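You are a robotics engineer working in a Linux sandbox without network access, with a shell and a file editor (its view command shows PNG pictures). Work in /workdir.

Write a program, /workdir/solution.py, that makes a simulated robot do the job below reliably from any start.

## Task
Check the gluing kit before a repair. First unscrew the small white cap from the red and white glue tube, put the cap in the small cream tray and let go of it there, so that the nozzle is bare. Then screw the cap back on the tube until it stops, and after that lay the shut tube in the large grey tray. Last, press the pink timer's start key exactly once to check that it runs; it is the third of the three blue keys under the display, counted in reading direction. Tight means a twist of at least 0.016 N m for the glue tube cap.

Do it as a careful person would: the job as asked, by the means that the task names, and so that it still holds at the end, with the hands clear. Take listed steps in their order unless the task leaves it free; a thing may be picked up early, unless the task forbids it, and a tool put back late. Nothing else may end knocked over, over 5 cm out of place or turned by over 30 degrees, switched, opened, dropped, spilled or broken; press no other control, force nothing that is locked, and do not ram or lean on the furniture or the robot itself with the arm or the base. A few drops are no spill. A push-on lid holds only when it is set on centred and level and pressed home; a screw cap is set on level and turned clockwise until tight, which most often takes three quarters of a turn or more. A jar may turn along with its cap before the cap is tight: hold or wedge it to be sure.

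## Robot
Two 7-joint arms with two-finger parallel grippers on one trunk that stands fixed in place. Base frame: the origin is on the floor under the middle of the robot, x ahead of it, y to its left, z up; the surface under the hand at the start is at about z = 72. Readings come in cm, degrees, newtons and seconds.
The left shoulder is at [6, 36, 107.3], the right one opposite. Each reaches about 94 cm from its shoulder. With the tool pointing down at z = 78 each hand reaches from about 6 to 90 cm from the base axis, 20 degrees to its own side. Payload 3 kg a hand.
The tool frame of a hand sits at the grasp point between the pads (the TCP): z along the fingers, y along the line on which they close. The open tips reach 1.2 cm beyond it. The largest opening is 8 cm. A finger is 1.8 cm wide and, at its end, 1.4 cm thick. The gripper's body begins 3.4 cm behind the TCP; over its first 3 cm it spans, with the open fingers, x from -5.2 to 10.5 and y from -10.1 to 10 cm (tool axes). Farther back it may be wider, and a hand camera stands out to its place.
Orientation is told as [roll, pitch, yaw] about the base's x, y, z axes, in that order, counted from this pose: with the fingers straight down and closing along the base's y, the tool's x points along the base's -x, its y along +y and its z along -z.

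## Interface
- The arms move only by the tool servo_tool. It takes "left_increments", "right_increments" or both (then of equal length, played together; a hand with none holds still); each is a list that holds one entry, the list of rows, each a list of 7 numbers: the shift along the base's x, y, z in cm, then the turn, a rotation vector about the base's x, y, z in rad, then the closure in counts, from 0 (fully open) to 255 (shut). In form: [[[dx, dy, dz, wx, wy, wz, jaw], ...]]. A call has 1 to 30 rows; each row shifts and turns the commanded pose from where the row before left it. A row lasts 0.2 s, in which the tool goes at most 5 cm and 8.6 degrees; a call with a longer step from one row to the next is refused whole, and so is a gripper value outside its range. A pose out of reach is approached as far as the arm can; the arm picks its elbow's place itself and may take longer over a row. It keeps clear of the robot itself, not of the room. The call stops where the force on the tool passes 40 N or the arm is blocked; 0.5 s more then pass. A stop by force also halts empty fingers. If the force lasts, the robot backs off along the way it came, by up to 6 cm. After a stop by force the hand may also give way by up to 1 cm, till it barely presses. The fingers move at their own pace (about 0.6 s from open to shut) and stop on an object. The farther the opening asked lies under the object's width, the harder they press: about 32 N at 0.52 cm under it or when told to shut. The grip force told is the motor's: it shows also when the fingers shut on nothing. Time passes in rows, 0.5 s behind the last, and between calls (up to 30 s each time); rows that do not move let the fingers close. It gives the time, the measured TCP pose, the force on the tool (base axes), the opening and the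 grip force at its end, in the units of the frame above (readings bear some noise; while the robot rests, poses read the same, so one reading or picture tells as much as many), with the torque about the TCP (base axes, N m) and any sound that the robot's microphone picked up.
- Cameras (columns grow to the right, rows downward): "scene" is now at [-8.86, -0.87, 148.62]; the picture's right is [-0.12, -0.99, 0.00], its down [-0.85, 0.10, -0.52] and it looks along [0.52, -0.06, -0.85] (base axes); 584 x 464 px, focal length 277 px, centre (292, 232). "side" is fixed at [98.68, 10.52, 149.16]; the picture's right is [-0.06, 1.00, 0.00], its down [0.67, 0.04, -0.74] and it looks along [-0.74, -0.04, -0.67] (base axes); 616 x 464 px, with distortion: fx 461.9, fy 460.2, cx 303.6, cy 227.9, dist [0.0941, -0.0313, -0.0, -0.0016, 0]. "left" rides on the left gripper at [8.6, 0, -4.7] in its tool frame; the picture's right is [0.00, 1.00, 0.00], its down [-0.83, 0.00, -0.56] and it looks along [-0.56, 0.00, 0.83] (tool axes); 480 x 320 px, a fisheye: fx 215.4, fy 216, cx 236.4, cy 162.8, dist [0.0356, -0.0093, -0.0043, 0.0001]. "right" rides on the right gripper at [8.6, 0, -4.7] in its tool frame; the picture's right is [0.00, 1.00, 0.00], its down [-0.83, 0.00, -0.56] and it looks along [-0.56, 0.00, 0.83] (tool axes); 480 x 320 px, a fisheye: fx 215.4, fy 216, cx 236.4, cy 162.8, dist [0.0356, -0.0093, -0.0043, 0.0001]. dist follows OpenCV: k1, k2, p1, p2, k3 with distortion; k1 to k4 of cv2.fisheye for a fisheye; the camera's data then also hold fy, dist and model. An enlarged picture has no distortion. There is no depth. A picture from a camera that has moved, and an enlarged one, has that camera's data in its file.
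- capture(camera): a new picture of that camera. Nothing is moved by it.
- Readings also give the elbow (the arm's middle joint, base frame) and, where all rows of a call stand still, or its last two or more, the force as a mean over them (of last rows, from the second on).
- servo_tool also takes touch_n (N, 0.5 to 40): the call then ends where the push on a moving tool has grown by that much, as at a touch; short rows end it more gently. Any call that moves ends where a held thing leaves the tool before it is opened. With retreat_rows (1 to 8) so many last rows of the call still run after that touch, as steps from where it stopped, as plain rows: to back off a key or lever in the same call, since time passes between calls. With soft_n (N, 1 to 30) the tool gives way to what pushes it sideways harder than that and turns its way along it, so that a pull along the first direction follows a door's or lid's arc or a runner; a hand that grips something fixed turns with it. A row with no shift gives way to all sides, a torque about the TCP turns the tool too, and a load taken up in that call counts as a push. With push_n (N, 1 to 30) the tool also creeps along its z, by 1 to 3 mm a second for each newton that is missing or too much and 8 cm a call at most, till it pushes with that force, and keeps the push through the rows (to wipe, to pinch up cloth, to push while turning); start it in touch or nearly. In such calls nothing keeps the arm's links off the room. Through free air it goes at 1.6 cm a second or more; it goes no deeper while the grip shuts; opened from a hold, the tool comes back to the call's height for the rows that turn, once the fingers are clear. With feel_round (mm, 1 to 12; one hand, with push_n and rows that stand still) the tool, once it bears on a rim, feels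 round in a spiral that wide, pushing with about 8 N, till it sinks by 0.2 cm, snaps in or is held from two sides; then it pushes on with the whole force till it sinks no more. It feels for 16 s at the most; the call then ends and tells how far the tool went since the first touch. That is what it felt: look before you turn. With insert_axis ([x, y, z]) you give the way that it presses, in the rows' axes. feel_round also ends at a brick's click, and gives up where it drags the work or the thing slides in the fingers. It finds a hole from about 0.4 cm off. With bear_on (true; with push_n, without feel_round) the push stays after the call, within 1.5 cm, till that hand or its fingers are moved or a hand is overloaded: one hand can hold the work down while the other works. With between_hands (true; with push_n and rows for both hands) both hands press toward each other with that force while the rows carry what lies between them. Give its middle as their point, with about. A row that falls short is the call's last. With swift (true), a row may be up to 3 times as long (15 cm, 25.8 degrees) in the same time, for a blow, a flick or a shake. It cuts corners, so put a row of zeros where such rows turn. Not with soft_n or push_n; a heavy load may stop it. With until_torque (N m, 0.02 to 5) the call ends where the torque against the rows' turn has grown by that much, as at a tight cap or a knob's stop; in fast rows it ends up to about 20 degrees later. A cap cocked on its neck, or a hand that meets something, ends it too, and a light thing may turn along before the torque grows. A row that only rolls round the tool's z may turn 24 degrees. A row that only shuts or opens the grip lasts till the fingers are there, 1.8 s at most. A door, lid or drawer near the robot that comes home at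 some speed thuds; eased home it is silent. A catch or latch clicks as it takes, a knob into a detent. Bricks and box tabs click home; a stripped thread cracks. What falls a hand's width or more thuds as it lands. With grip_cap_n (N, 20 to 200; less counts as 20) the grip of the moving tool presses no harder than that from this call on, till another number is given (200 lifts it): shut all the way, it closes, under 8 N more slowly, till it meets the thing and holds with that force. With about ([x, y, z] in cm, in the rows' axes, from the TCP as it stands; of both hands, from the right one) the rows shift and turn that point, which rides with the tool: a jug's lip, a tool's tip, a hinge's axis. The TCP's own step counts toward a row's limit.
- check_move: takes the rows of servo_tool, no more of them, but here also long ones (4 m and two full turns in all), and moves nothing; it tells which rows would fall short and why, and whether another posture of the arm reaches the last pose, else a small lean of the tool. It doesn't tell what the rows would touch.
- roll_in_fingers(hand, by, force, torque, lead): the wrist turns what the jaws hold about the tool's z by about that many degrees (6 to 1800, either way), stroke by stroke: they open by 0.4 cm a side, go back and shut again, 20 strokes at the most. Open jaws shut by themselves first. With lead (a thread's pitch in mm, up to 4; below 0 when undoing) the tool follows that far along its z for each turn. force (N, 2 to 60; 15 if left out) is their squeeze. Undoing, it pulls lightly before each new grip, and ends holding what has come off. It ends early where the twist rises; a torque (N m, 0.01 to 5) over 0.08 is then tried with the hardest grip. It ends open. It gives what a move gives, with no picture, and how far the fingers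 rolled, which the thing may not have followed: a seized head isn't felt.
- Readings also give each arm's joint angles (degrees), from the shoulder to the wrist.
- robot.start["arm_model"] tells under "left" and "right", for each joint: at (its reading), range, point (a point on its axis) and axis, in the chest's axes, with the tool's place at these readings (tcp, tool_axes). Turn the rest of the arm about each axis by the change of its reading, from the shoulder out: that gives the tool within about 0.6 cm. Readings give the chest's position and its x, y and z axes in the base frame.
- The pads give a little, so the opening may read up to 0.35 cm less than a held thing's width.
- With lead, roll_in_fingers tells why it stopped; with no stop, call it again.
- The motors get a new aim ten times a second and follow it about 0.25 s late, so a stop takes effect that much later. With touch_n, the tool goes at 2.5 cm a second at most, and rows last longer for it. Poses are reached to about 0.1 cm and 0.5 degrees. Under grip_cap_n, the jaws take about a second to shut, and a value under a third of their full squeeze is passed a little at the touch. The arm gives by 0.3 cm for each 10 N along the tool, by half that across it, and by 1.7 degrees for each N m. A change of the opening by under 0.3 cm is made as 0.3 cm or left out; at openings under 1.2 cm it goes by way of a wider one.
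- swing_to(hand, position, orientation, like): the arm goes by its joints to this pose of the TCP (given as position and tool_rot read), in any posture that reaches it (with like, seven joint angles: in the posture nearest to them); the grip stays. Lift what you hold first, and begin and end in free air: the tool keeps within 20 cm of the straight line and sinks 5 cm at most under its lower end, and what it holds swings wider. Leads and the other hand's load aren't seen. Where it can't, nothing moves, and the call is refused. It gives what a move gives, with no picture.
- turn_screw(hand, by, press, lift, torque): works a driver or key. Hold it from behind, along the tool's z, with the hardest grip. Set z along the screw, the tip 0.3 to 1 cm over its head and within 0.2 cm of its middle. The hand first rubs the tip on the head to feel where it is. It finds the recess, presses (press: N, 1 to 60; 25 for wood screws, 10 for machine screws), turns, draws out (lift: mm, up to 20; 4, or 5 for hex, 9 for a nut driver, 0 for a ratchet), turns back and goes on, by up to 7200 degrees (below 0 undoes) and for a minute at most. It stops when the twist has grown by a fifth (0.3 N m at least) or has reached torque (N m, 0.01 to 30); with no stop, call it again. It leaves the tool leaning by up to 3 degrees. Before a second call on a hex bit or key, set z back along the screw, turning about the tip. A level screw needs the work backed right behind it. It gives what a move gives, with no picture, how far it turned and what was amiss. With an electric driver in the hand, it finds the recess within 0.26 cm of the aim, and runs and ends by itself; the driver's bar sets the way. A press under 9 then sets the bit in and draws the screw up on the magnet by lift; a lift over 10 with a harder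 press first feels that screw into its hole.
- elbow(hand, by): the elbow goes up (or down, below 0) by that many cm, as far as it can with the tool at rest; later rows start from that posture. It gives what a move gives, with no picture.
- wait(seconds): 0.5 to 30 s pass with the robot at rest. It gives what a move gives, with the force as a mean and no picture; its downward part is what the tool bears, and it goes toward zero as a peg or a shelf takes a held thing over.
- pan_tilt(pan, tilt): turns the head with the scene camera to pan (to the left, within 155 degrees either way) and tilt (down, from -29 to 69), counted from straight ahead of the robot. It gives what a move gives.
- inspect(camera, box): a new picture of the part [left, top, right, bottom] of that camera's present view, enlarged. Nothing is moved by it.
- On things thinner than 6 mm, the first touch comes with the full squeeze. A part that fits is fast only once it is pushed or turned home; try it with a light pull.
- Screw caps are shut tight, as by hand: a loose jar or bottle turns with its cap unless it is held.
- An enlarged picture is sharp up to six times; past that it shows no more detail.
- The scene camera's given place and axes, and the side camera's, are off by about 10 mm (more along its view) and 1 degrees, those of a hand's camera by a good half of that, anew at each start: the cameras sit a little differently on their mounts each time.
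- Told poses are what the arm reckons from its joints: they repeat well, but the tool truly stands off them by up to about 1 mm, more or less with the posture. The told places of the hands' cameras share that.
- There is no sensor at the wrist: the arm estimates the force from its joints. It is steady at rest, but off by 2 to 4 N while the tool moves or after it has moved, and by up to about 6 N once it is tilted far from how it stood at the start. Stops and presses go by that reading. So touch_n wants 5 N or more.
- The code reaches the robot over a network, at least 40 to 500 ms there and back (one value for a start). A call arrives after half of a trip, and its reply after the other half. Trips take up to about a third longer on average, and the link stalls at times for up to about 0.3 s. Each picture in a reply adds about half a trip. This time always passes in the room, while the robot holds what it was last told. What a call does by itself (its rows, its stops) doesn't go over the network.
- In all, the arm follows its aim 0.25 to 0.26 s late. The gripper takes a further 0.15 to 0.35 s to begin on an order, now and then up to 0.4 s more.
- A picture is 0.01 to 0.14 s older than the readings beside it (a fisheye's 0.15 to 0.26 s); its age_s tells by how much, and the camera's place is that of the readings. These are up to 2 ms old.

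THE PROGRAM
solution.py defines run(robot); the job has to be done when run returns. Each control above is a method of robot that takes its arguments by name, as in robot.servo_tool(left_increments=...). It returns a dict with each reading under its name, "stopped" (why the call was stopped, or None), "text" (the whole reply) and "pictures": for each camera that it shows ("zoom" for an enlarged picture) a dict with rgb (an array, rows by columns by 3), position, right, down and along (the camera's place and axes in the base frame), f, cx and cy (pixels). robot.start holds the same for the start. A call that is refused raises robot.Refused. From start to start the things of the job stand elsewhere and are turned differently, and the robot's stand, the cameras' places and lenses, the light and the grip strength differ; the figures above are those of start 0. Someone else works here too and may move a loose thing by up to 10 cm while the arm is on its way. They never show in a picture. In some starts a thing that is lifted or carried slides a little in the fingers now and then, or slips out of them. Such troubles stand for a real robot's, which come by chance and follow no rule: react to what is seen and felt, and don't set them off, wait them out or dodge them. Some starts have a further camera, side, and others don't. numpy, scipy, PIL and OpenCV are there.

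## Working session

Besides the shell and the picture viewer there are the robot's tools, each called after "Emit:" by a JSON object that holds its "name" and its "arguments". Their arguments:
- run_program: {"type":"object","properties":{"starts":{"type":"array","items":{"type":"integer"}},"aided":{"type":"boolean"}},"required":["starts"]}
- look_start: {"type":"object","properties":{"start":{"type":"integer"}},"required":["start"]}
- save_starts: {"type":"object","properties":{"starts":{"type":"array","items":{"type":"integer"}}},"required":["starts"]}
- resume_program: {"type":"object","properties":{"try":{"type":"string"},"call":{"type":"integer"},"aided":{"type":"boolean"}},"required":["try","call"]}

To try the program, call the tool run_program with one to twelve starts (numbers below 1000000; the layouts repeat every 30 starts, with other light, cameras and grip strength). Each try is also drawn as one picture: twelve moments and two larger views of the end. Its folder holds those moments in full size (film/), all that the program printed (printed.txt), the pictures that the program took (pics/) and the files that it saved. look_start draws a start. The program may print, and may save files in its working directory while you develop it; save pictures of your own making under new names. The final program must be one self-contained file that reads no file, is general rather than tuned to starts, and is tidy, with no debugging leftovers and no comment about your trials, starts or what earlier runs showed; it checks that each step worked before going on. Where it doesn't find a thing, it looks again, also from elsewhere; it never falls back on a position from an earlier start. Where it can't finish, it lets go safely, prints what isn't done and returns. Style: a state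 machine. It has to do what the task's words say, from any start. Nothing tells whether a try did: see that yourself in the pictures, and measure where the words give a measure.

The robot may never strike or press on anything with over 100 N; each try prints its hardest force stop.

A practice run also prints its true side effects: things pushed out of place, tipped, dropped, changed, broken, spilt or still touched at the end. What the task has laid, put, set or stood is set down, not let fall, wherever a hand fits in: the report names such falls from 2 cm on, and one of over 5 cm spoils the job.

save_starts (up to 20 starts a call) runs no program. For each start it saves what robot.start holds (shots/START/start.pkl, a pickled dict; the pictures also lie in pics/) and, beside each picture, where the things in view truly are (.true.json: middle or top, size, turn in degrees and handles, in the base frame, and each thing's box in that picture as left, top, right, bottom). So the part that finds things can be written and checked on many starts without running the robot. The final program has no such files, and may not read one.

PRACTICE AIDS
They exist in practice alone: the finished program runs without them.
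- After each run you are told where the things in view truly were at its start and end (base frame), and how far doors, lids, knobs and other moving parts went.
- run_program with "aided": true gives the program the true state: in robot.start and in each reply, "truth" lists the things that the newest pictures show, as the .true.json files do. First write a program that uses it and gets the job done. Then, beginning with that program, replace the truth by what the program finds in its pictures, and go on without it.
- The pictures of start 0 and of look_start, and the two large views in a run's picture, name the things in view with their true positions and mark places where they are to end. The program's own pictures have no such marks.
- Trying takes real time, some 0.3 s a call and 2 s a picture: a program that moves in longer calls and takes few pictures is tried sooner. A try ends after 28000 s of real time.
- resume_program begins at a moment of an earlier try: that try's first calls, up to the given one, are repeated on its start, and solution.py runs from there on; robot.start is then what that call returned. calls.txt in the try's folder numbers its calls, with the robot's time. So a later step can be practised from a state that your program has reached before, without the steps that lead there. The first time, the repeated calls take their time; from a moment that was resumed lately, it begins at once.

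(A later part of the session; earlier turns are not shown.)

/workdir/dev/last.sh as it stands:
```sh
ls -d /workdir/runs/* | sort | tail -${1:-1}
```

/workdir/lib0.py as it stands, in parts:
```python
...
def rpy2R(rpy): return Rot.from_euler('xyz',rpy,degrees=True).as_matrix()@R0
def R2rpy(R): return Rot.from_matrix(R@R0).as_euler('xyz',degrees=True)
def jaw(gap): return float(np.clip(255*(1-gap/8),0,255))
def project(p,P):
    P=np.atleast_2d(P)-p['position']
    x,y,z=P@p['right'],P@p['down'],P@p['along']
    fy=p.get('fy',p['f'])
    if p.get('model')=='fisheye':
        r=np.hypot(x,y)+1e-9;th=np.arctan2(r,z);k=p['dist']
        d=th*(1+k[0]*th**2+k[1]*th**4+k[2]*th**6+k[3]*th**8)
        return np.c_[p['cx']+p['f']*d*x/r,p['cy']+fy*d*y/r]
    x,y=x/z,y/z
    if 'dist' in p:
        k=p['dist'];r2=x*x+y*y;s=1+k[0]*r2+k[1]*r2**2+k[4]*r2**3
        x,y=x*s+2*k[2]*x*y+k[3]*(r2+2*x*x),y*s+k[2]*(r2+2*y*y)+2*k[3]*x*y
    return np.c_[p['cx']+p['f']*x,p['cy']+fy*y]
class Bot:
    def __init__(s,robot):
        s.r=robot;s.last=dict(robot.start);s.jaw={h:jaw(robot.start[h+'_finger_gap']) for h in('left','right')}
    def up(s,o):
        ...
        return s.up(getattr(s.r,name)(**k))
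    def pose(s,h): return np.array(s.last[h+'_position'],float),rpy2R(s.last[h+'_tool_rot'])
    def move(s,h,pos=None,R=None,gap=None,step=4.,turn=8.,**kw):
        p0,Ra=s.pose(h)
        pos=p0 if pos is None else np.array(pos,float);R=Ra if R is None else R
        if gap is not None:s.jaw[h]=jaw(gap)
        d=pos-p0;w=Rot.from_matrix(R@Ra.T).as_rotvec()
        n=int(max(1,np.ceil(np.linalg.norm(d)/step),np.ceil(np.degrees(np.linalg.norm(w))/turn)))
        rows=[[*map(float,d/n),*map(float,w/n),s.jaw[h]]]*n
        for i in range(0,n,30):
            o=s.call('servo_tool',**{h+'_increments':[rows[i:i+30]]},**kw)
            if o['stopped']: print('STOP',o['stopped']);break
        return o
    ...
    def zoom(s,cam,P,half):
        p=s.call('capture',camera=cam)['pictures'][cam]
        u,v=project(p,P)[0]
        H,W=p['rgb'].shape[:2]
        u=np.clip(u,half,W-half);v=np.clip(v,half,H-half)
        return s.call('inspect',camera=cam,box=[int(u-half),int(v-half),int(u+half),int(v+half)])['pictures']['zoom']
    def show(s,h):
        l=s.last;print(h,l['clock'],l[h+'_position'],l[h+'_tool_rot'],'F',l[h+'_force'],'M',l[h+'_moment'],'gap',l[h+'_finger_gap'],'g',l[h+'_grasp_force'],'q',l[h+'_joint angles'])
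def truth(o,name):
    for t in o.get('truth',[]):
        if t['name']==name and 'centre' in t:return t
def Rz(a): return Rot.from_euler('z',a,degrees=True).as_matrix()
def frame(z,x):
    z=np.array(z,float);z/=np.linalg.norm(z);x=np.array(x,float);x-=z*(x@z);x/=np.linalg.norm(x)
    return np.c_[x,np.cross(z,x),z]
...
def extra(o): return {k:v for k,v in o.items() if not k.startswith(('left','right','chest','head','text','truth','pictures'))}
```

Emit:
{"name": "resume_program", "arguments": {"try": "008_start1", "call": 73, "aided": true}}

```text
start 1: the program ran to its end; ended at 249 s after 73 calls; force stops 0; side effects: glue tube is still touched; glue tube/cap is still touched; picture: runs/012_start1/film.png
truly, at the start (base frame, cm): glue tube middle [48.0, 9.9, 72.8], turned -90.0 degrees; glue tube cap middle [41.8, 9.8, 73.3], turned -90.0 degrees; screw tray top [66.0, 6.6, 72.2], turned 51.0 degrees; scrap tray top [52.0, -34.2, 72.2], turned 89.0 degrees; timer start key middle [60.4, 30.0, 74.3], slid to -0.0 (shut 0.0, open 0.2); timer second key middle [60.4, 32.0, 74.3], slid to -0.0 (shut 0.0, open 0.2); timer minute key middle [60.4, 34.0, 74.3], slid to -0.0 (shut 0.0, open 0.2); pink kitchen timer middle [63.0, 32.0, 74.3], turned -90.0 degrees; blue notebook cover middle [80.5, -26.4, 72.5], turned to -0.0 degrees (shut 0.0, open 180.0); blue notebook middle [80.6, -26.5, 72.2], turned -72.0 degrees; test lamp cord middle [78.2, 36.9, 74.7]; scrap tray middle [52.0, -34.2, 74.5], turned 89.0 degrees; blue mains tester middle [71.5, -42.6, 72.7], turned -87.0 degrees; test lamp plug middle [83.4, 28.0, 76.5], turned -86.0 degrees; screw tray middle [66.0, 6.6, 72.9], turned 51.0 degrees; soldering iron plug middle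 [83.8, 23.0, 76.5], turned -86.0 degrees
truly, at the end (base frame, cm): glue tube middle [51.7, 5.6, 87.0], turned -176.0 degrees; glue tube cap middle [51.7, 5.8, 94.2], turned 0.0 degrees; screw tray top [66.0, 6.6, 72.2], turned 51.0 degrees; scrap tray top [52.0, -34.2, 72.2], turned 89.0 degrees; timer start key middle [60.4, 30.0, 74.3], slid to -0.0 (shut 0.0, open 0.2); screw tray middle [66.0, 6.6, 72.9], turned 51.0 degrees; timer second key middle [60.4, 32.0, 74.3], slid to -0.0 (shut 0.0, open 0.2); pink kitchen timer middle [63.0, 32.0, 74.3], turned -90.0 degrees; timer minute key middle [60.4, 34.0, 74.3], slid to -0.0 (shut 0.0, open 0.2); power strip switch middle [84.6, 11.8, 75.4], turned to -0.0 degrees (shut 0.0, open 24.0); power strip middle [84.1, 19.2, 73.6], turned -86.0 degrees; soldering iron plug middle [83.8, 23.0, 76.5], turned -86.0 degrees; test lamp plug middle [83.4, 28.0, 76.5], turned -86.0 degrees; red-ringed circuit board middle [88.5, -5.1, 72.7], turned -84.0 degrees; scrap tray middle [52.0, -34.2, 74.5], turned 89.0 degrees; test lamp cord middle [78.2, 36.9, 74.7]
truly, parts that move: timer start key slides from 0 (shut) to 2 (open) mm: -0 at the start, -0 to -0 on the way, -0 at the end; timer second key slides from 0 (shut) to 2 (open) mm: -0 at the start, -0 to -0 on the way, -0 at the end; timer minute key slides from 0 (shut) to 2 (open) mm: -0 at the start, -0 to -0 on the way, -0 at the end; blue notebook cover turns from 0 (shut) to 180 (open) degrees: -0 at the start, -0 to -0 on the way, -0 at the end; power strip switch turns from 0 (shut) to 24 (open) degrees: -0 at the start, -0 to -0 on the way, -0 at the end
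(0, 0) [ 0.09 -0.03] 0.79:[-0.2, -0.0, -0.2] 0.75:[0.6, -0.5, -3.2] 0.36:[1.6, -0.4, -0.8] 0.29:[1.4, -0.0, -2.8] 48
(0.08, 0) [ 0.17 -0.04] 0.82:[0.0, -0.0, -0.1] 0.75:[0.9, -0.4, -3.0] 0.69:[0.6, -0.5, -6.7] 38
(0, 0.08) [0.13 0.  ] 0.78:[-0.1, -0.5, -0.9] 0.73:[-0.1, -0.2, -3.6] 0.71:[-0.3, -0.1, -6.8] 36
(-0.08, 0) [ 0.02 -0.04] 0.81:[-0.2, -0.2, -0.6] 0.76:[0.7, -0.3, -3.0] 0.38:[0.6, -0.6, -0.4] 0.31:[1.2, -0.6, -3.0] 45
(0, -0.08) [ 0.09 -0.16] 0.81:[0.0, 0.2, -0.9] 0.76:[0.1, 0.0, -4.0] 0.70:[1.8, 0.0, -6.8] 40
(0.15, 0) [ 0.21 -0.06] 0.81:[0.4, 0.2, -0.8] 0.72:[1.2, -0.6, -3.6] 0.72:[1.8, -1.1, -7.0] 41
(0, 0.15) [0.09 0.06] 0.80:[0.0, 0.6, -0.8] 0.75:[0.4, 0.0, -2.8] 0.69:[2.1, 0.2, -6.0] 41
(-0.15, 0) [-0.05 -0.04] 0.82:[-0.0, 0.0, -0.2] 0.75:[-0.5, 0.9, -2.2] 0.42:[-0.6, 0.5, -3.9] 0.33:[0.1, 0.7, -3.9] 44
(0, -0.15) [ 0.05 -0.19] 0.82:[0.3, -0.1, -0.7] 0.75:[1.1, 0.5, -4.0] 0.70:[2.2, -0.4, -6.8] 33
(0.22, 0) [ 0.21 -0.09] 0.83:[0.6, -0.3, -0.8] 0.74:[-0.2, -0.9, -1.9] 0.66:[0.4, -0.6, -4.0] 46
(0, 0.22) [0.08 0.16] 0.83:[-0.6, -0.8, -1.3] 0.78:[-0.1, -0.6, -3.8] 0.72:[1.3, -0.8, -6.7] 37
   truth glue tube {'centre': [51.7, 5.6, 87.0], 'yaw': -176.0, 'tilt': 1, 'foot_top_z': [79.8, 94.1]}
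   truth glue tube cap {'centre': [51.7, 5.8, 94.2], 'yaw': 0.0, 'tilt': 1, 'foot_top_z': [92.6, 95.8]}
```

```bash
cd /workdir; head -3 $(sh dev/last.sh)/printed.txt
```

```text
(0, 0) [ 0.09 -0.03] 0.79:[-0.2, -0.0, -0.2] 0.75:[0.6, -0.5, -3.2] 0.36:[1.6, -0.4, -0.8] 0.29:[1.4, -0.0, -2.8] 48
(0.08, 0) [ 0.17 -0.04] 0.82:[0.0, -0.0, -0.1] 0.75:[0.9, -0.4, -3.0] 0.69:[0.6, -0.5, -6.7] 38
(0, 0.08) [0.13 0.  ] 0.78:[-0.1, -0.5, -0.9] 0.73:[-0.1, -0.2, -3.6] 0.71:[-0.3, -0.1, -6.8] 36
```

```bash
cd /workdir; cat > solution.py <<'E'
import sys,os,time,pickle
sys.path.insert(0,'/workdir')
from lib0 import rpy2R,R2rpy,jaw,project,truth,Rz,frame,extra
import numpy as np
from scipy.spatial.transform import Rotation as Rot
MP=np.array([8.6,0,-4.7]);MA=np.array([[0,1,0],[-.827,0,-.5622],[-.5622,0,.827]])
UP=np.array([0,0,1.])
class Abort(Exception):pass
class Bot:
    def __init__(s,robot):
        s.r=robot;s.last=dict(robot.start);s.jaw={'left':0.,'right':0.};s.cmd={h:s.pose(h) for h in s.jaw}
        s.lens=robot.start['pictures'];s.log=[];s.known={};s.note(robot.start);s.t0=time.time()
    def note(s,o):
        for t in o.get('truth',[]):
            k=t['name']
            if 'centre' in t:
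                if k in s.known and k in('screw tray','scrap tray','pink kitchen timer') and np.linalg.norm(np.subtract(t['centre'],s.known[k]['centre']))>.25:print('MOVED',k,s.known[k]['centre'],t['centre'],t['yaw'])
                s.known[k]=t
    def call(s,name,**k):
        o=getattr(s.r,name)(**k);s.last.update(o);s.note(o)
        e={k:v for k,v in extra(o).items() if v and k!='clock' and not k.startswith('stopped in')}
        if e:print('  !',s.last['clock'],name,e)
        return o
    def pose(s,h): return np.array(s.last[h+'_position'],float),rpy2R(s.last[h+'_tool_rot'])
    def rows(s,h,way,step,turn):
        p,R=s.cmd[h];rows=[]
        for q,S in way:
            q=p if q is None else np.array(q,float);S=R if S is None else S
            d=q-p;w=Rot.from_matrix(S@R.T).as_rotvec()
            n=int(max(1,np.ceil(np.linalg.norm(d)/step),np.ceil(np.degrees(np.linalg.norm(w))/turn)))
            rows+=[[*map(float,d/n),*map(float,w/n),s.jaw[h]]]*n;p,R=q,S
        s.cmd[h]=(p,R);return rows
    def go(s,step=4.5,turn=8.3,still=0,kw={},**ways):
        rows={h:s.rows(h,w,step,turn) for h,w in ways.items()};n=max(map(len,rows.values()))+still
        for h in rows:rows[h]+=[[0,0,0,0,0,0,s.jaw[h]]]*(n-len(rows[h]))
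        for i in range(0,n,30):
            o=s.call('servo_tool',**{h+'_increments':[r[i:i+30]] for h,r in rows.items()},**kw)
            if o['stopped']:
                for h in rows:s.cmd[h]=s.pose(h)
                if 'as much as was asked' not in o['stopped'] and 'torque' not in o['stopped']:
                    s.snap('stop','scene');s.call('wait',seconds=1.5);s.snap('stop','scene');s.snap('stop','left');s.snap('stop','right');raise Abort(o['stopped'])
                break
        return o
    def spin(s,a,dz=0,turn=23,still=0,**kw):
        p,R=s.cmd['left'];n=int(np.ceil(abs(a)/100))
        return s.go(left=[(p-R[:,2]*dz*k/n,R@Rz(-a*k/n)) for k in range(1,n+1)],turn=turn,still=still,kw=kw)
    def grip(s,h,gap):
        s.jaw[h]=jaw(gap)
        return s.call('servo_tool',**{h+'_increments':[[[0,0,0,0,0,0,s.jaw[h]]]]},grip_cap_n=20)
    def snap(s,tag,cam,pts=None,margin=10):
        if pts is None:p=s.call('capture',camera=cam)['pictures'][cam]
        else:
            c=dict(s.lens[cam])
            if cam in s.jaw:
                t,R=s.pose(cam);c['position']=t+R@MP;c['right'],c['down'],c['along']=MA@R.T
            uv=project(c,np.array(pts,float));H,W=c['rgb'].shape[:2];lo=uv.min(0);hi=uv.max(0)
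            half=min((hi-lo).max()/2+margin,H/2-1);u,v=np.clip((lo+hi)/2,half,[W-half,H-half])
            p=s.call('inspect',camera=cam,box=[int(u-half),int(v-half),int(u+half),int(v+half)])['pictures']['zoom']
        s.log.append(dict(tag=tag,cam=cam,pic=p,state={k:v for k,v in s.last.items() if k.startswith(('left','right','clock'))},truth=s.last.get('truth'),known=dict(s.known)))
        out=[]
        for n,h in(('glue tube','right'),('glue tube cap','left')):
            t=truth(s.last,n)
            if t:
                q,R=s.pose(h);d=(t['centre']-q)@R
                out.append(f"{t['centre']} y{t['yaw']:.0f} t{t['tilt']}"+(f" in {np.round(d,2).tolist()}" if np.linalg.norm(d)<5 else ''))
            else:out.append('-')
        print(f"{s.last['clock']:.0f}s/{time.time()-s.t0:.0f}",tag,cam,' | '.join(out))
        return p
    def at(s,n):return np.array(s.known[n]['centre'])
    def show(s,h):
        l=s.last;print('  ',h,l[h+'_position'],'F',l[h+'_force'],'M',l[h+'_moment'],'gap',l[h+'_finger_gap'],'q',np.round(l[h+'_joint angles']).tolist())
def down(y,p=0):return Rz(y)@rpy2R([0,p,0])
def ball(c,r):return [c+r*d for d in np.r_[np.eye(3),-np.eye(3)]]
def fingers(b,h):
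    t,R=b.pose(h);g=b.last[h+'_finger_gap']/2+2
    return [t+R@[1,y,z] for y in(-g,g) for z in(-2,1.2)]
def job(b):
    b.jaw['right']=jaw(5.5);b.jaw['left']=jaw(5.5)
    b.go(left=[([42,40,98],down(0))],right=[([42,-32,104],down(40))])
    b.snap('survey','scene',[[x,y,72] for x in(30,80) for y in(-55,45)],0)
    b.snap('fingers','left',fingers(b,'left'));b.snap('fingers','right',fingers(b,'right'))
    def grasp():
        t=b.known['glue tube'];a=np.radians(t['yaw']-90);g=b.at('glue tube')+2.2*np.array([np.cos(a),np.sin(a),0]);g[2]=73.45
        return g,(t['yaw']+270)%360
    g,y=grasp()
    b.go(right=[((g+[42,-32,104])/2+[0,0,6],down(110)),(g+13*UP,down(y))],still=1)
    b.snap('tube_far','right',ball(b.at('glue tube'),9))
    for k in range(3):
        g,y=grasp();b.go(right=[(g+4*UP,down(y,5))],still=1);b.snap('tube_near','right',ball(b.at('glue tube'),7))
        if np.linalg.norm(grasp()[0]-g)<.3:break
    b.snap('fingers','right',fingers(b,'right'))
    b.go(right=[(g,None)],step=1.5);b.show('right');b.grip('right',0);b.snap('tube_gripped','right',ball(g,4))
    b.go(right=[(g+4*UP,None)],step=2);b.snap('tube_lifted','right',ball(g+4*UP,4));b.show('right')
    H=np.array([g[0]+9,np.clip(g[1],0,8),89.]);RA=frame(Rz(100)@[1,0,0],-UP)
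    b.jaw['left']=jaw(2.4)
    b.go(right=[(H+[-4,0,-3],down(150)),(H,down(110)),(H,RA)],left=[([H[0],H[1]+26,101],down(55))])
    b.show('right');b.snap('tube_held','right',ball(H,4))
    def tube_pts(c):return ball(c,1.8)+ball(c-11*UP,1.5)
    c=b.at('glue tube cap')
    b.go(left=[(c+4*UP,None)],still=1);b.snap('capped','left',tube_pts(c))
    for a in(-45,-90,-90):
        b.spin(a,still=1);b.snap('capped','left',tube_pts(c))
    c=b.at('glue tube cap');t=b.known['glue tube']
    if t['tilt']>3:raise Abort('tilted')
    b.go(left=[(c+2*UP,down(-176)),(c+.1*UP,None)],step=1.5,still=1);b.snap('around_cap','left',ball(c,2.2))
    for k in range(3):
        if k:b.grip('left',2.2);b.spin(-240)
        b.grip('left',0);b.show('left');b.show('right');b.spin(240,.13,turn=15,still=2);b.show('left');b.show('right')
    p,_=b.cmd['left'];b.go(left=[(p+.35*UP,None)],still=2);b.show('right');b.snap('pulled','left',ball(p,2.2))
    b.go(left=[(p+3.6*UP,None)],step=1.2);b.spin(-54,still=1)
    b.snap('off','left',ball(p+3.6*UP,2)+ball(p-2*UP,1.5));b.snap('off','right',ball(p+1.5*UP,2))
    tray=b.at('screw tray')
    b.go(left=[(p+[0,4,8],None)],right=[([H[0],min(H[1],tray[1]-18),H[2]],None)])
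    b.go(left=[([tray[0],tray[1],100],down(0)),([tray[0]+2,tray[1],84],None)],still=1)
    b.snap('tray_far','left',ball(b.at('screw tray'),8));b.snap('cap_in_hand','left',ball(b.pose('left')[0],2))
    for k in range(3):
        tray=b.at('screw tray');b.go(left=[(tray+2.2*UP,None)],still=1);b.snap('tray_near','left',ball(tray,5.5))
        if np.linalg.norm(b.at('screw tray')-tray)<.3:break
    q=b.cmd['left'][0]-[0,0,b.known['glue tube cap']['foot_top_z'][0]-(tray[2]-.6)]
    b.go(left=[(q+.3*UP,None)],still=2);b.show('left')
    for k in range(4):
        f=b.last['left_force'][2];b.go(left=[(q+(.1-.15*k)*UP,None)],still=2);b.show('left')
        if b.last['left_force'][2]>f+2.5:break
    b.grip('left',3);q=b.pose('left')[0];b.snap('released','left',ball(q,2.5))
    b.go(left=[(q+5*UP,None)],still=5);b.snap('standing','left',ball(q,3.5))
    b.spin(-90,still=1);b.snap('standing','left',ball(q,3.5))
    cc=b.at('glue tube cap')
    if b.known['glue tube cap']['tilt']>15:raise Abort('toppled')
    b.spin(90);b.go(left=[(cc+2*UP,None),(cc+.1*UP,None)],step=1.6);b.grip('left',0);b.snap('regripped','left',ball(cc,2.2))
    b.go(left=[(cc+4*UP,None)],step=2);b.snap('cap_lifted','left',ball(cc+4*UP,2.2))
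    b.go(left=[([cc[0],cc[1],100],None),(c+[0,0,7],down(55))])
    b.go(right=[(H,None)]);b.go(left=[(c+4.2*UP,None)],still=1)
    for a in(0,-135,90):
        if a:b.spin(a,still=1)
        b.snap('nozzle','left',tube_pts(c)+ball(c+4.2*UP,2));b.snap('ring','right',ball(c+2*UP,2))
    tc=b.at('glue tube');aim=np.array([*(tc[:2]+(c-tc)[:2]*.0+b.off),tc[2]+6.12])+(b.cmd['left'][0]-b.at('glue tube cap'))
    b.go(left=[(aim+1.2*UP,None)],step=1,still=2);b.snap('over_neck','left',ball(c,2.5))
    F0=b.last['right_force'][2]
    b.go(left=[(aim+.5*UP,None)],step=.25,still=2);print('  dF',b.last['right_force'][2]-F0);b.show('left')
    if b.last['right_force'][2]-F0<-2.5:
        b.go(left=[(aim+.8*UP,None)]);t=b.last['clock']
        o=b.call('servo_tool',left_increments=[[[0,0,0,0,0,0,255]]*3],push_n=6,feel_round=2.5);b.cmd['left']=b.pose('left');print('  feel',b.last['clock']-t,o['text'][-200:]);b.show('left');b.show('right')
        b.snap('felt','left',ball(c,2.5))
    else:b.go(left=[(aim+.2*UP,None)],step=.25,still=2);b.show('left');b.show('right')
    b.spin(-210,-.12,turn=15,still=2);b.show('left');b.show('right');b.snap('screwing','left',ball(c,2.5))
    b.grip('left',2.2);b.spin(240);b.grip('left',0);b.spin(-200,-.11,turn=15,still=2);b.show('right');b.snap('screwing','left',ball(c,2.5))
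    b.grip('left',2.2);b.spin(180);b.grip('left',0);b.show('right');M0=b.last['right_moment'][2]
    for k in range(10):
        y0=b.last['left_tool_rot'][2];o=b.spin(-50,-.02,turn=5,until_torque=.04);print('  turned',(y0-b.last['left_tool_rot'][2])%360,'dM',round(b.last['right_moment'][2]-M0,2),b.last['left_moment'],b.last['left_finger_gap'])
        if b.last['right_moment'][2]-M0<-.045 or b.last['left_joint angles'][6]<-190:break
    b.snap('tight','left',ball(c,2.5));b.show('right');b.grip('left',2.4);b.show('right')
    b.go(left=[(c+4*UP,None)],still=1);b.snap('shut','left',tube_pts(c))
    b.spin(-((b.last['left_joint angles'][6]-30)));b.go(left=[([H[0],H[1]+28,100],None)])
    G=b.at('scrap tray');y=(b.known['scrap tray']['yaw']+30)%180-30
    b.go(right=[(H,down(110)),([G[0],G[1],92],down(y,5))],still=1);b.snap('grey_far','right',ball(G,13),0)
    for k in range(3):
        G=b.at('scrap tray');y=(b.known['scrap tray']['yaw']+30)%180-30;q=G+1.5*Rz(y)@[1,0,0]
        b.go(right=[([q[0],q[1],80],down(y,5))],still=1);b.snap('grey_near','right')
        if np.linalg.norm(b.at('scrap tray')-G)<.3:break
    b.go(right=[([q[0],q[1],75],None)],step=2)
    b.go(right=[([q[0],q[1],73.3],None)],step=.2,kw=dict(touch_n=6));b.show('right');b.snap('laid','right',ball(q,4))
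    b.grip('right',5);b.go(right=[([q[0],q[1],92],None)]);b.snap('laid','right',ball(G,13),0)
    b.jaw['left']=255;key=b.at('timer start key')
    b.go(left=[(b.at('pink kitchen timer')+[0,0,12],down(0))],still=1);b.snap('timer_far','left',ball(b.at('pink kitchen timer'),6))
    for k in range(3):
        key=b.at('timer start key');b.go(left=[(key+[0,-.25,4.5],down(-90))],still=1);b.snap('timer_near','left',ball(key,5))
        if np.linalg.norm(b.at('timer start key')-key)<.3:break
    b.go(left=[(key+[0,-.25,2.2],None)],still=1);b.show('left')
    b.go(left=[(key+[0,-.25,.9],None),(key+[0,-.25,3],None)],step=.3);b.show('left')
    b.go(left=[(b.at('pink kitchen timer')+[0,0,12],down(0))],still=1);b.snap('timer_after','left',ball(b.at('pink kitchen timer'),6))
    b.call('wait',seconds=1.5);b.snap('timer_after','left',ball(b.at('pink kitchen timer'),6))
def run(robot):
    b=Bot(robot);b.off=np.zeros(2)
    try:job(b)
    except Abort as e:print('ABORT',e)
    finally:pickle.dump(b.log,open('log.pkl','wb'))
E
sed -i 's/def down(y,p=0):return Rz(y)@rpy2R(\[0,p,0\])/def down(y,p=0):return Rz(y)@rpy2R([0,p,0])/' solution.py
python3 - <<'E'
import sys;sys.path.insert(0,'/workdir')
from solution import *
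print(R2rpy(down(180,5)), down(180,5)[:,0], rpy2R([0,-5,180])[:,0], rpy2R([0,5,180])[:,0])
E
```

```text
[  0.   5. 180.] [ 9.96194698e-01 -1.21998665e-16  8.71557427e-02] [ 9.96194698e-01 -1.21998665e-16 -8.71557427e-02] [ 9.96194698e-01 -1.21998665e-16  8.71557427e-02]
```

```bash
cd /workdir; sed -i 's/def down(y,p=0):return Rz(y)@rpy2R(\[0,p,0\])/def down(y,p=0):return Rz(y)@rpy2R([0,-p,0])/' solution.py; cp solution.py dev/aided1.py
```

```text
(no output)
```

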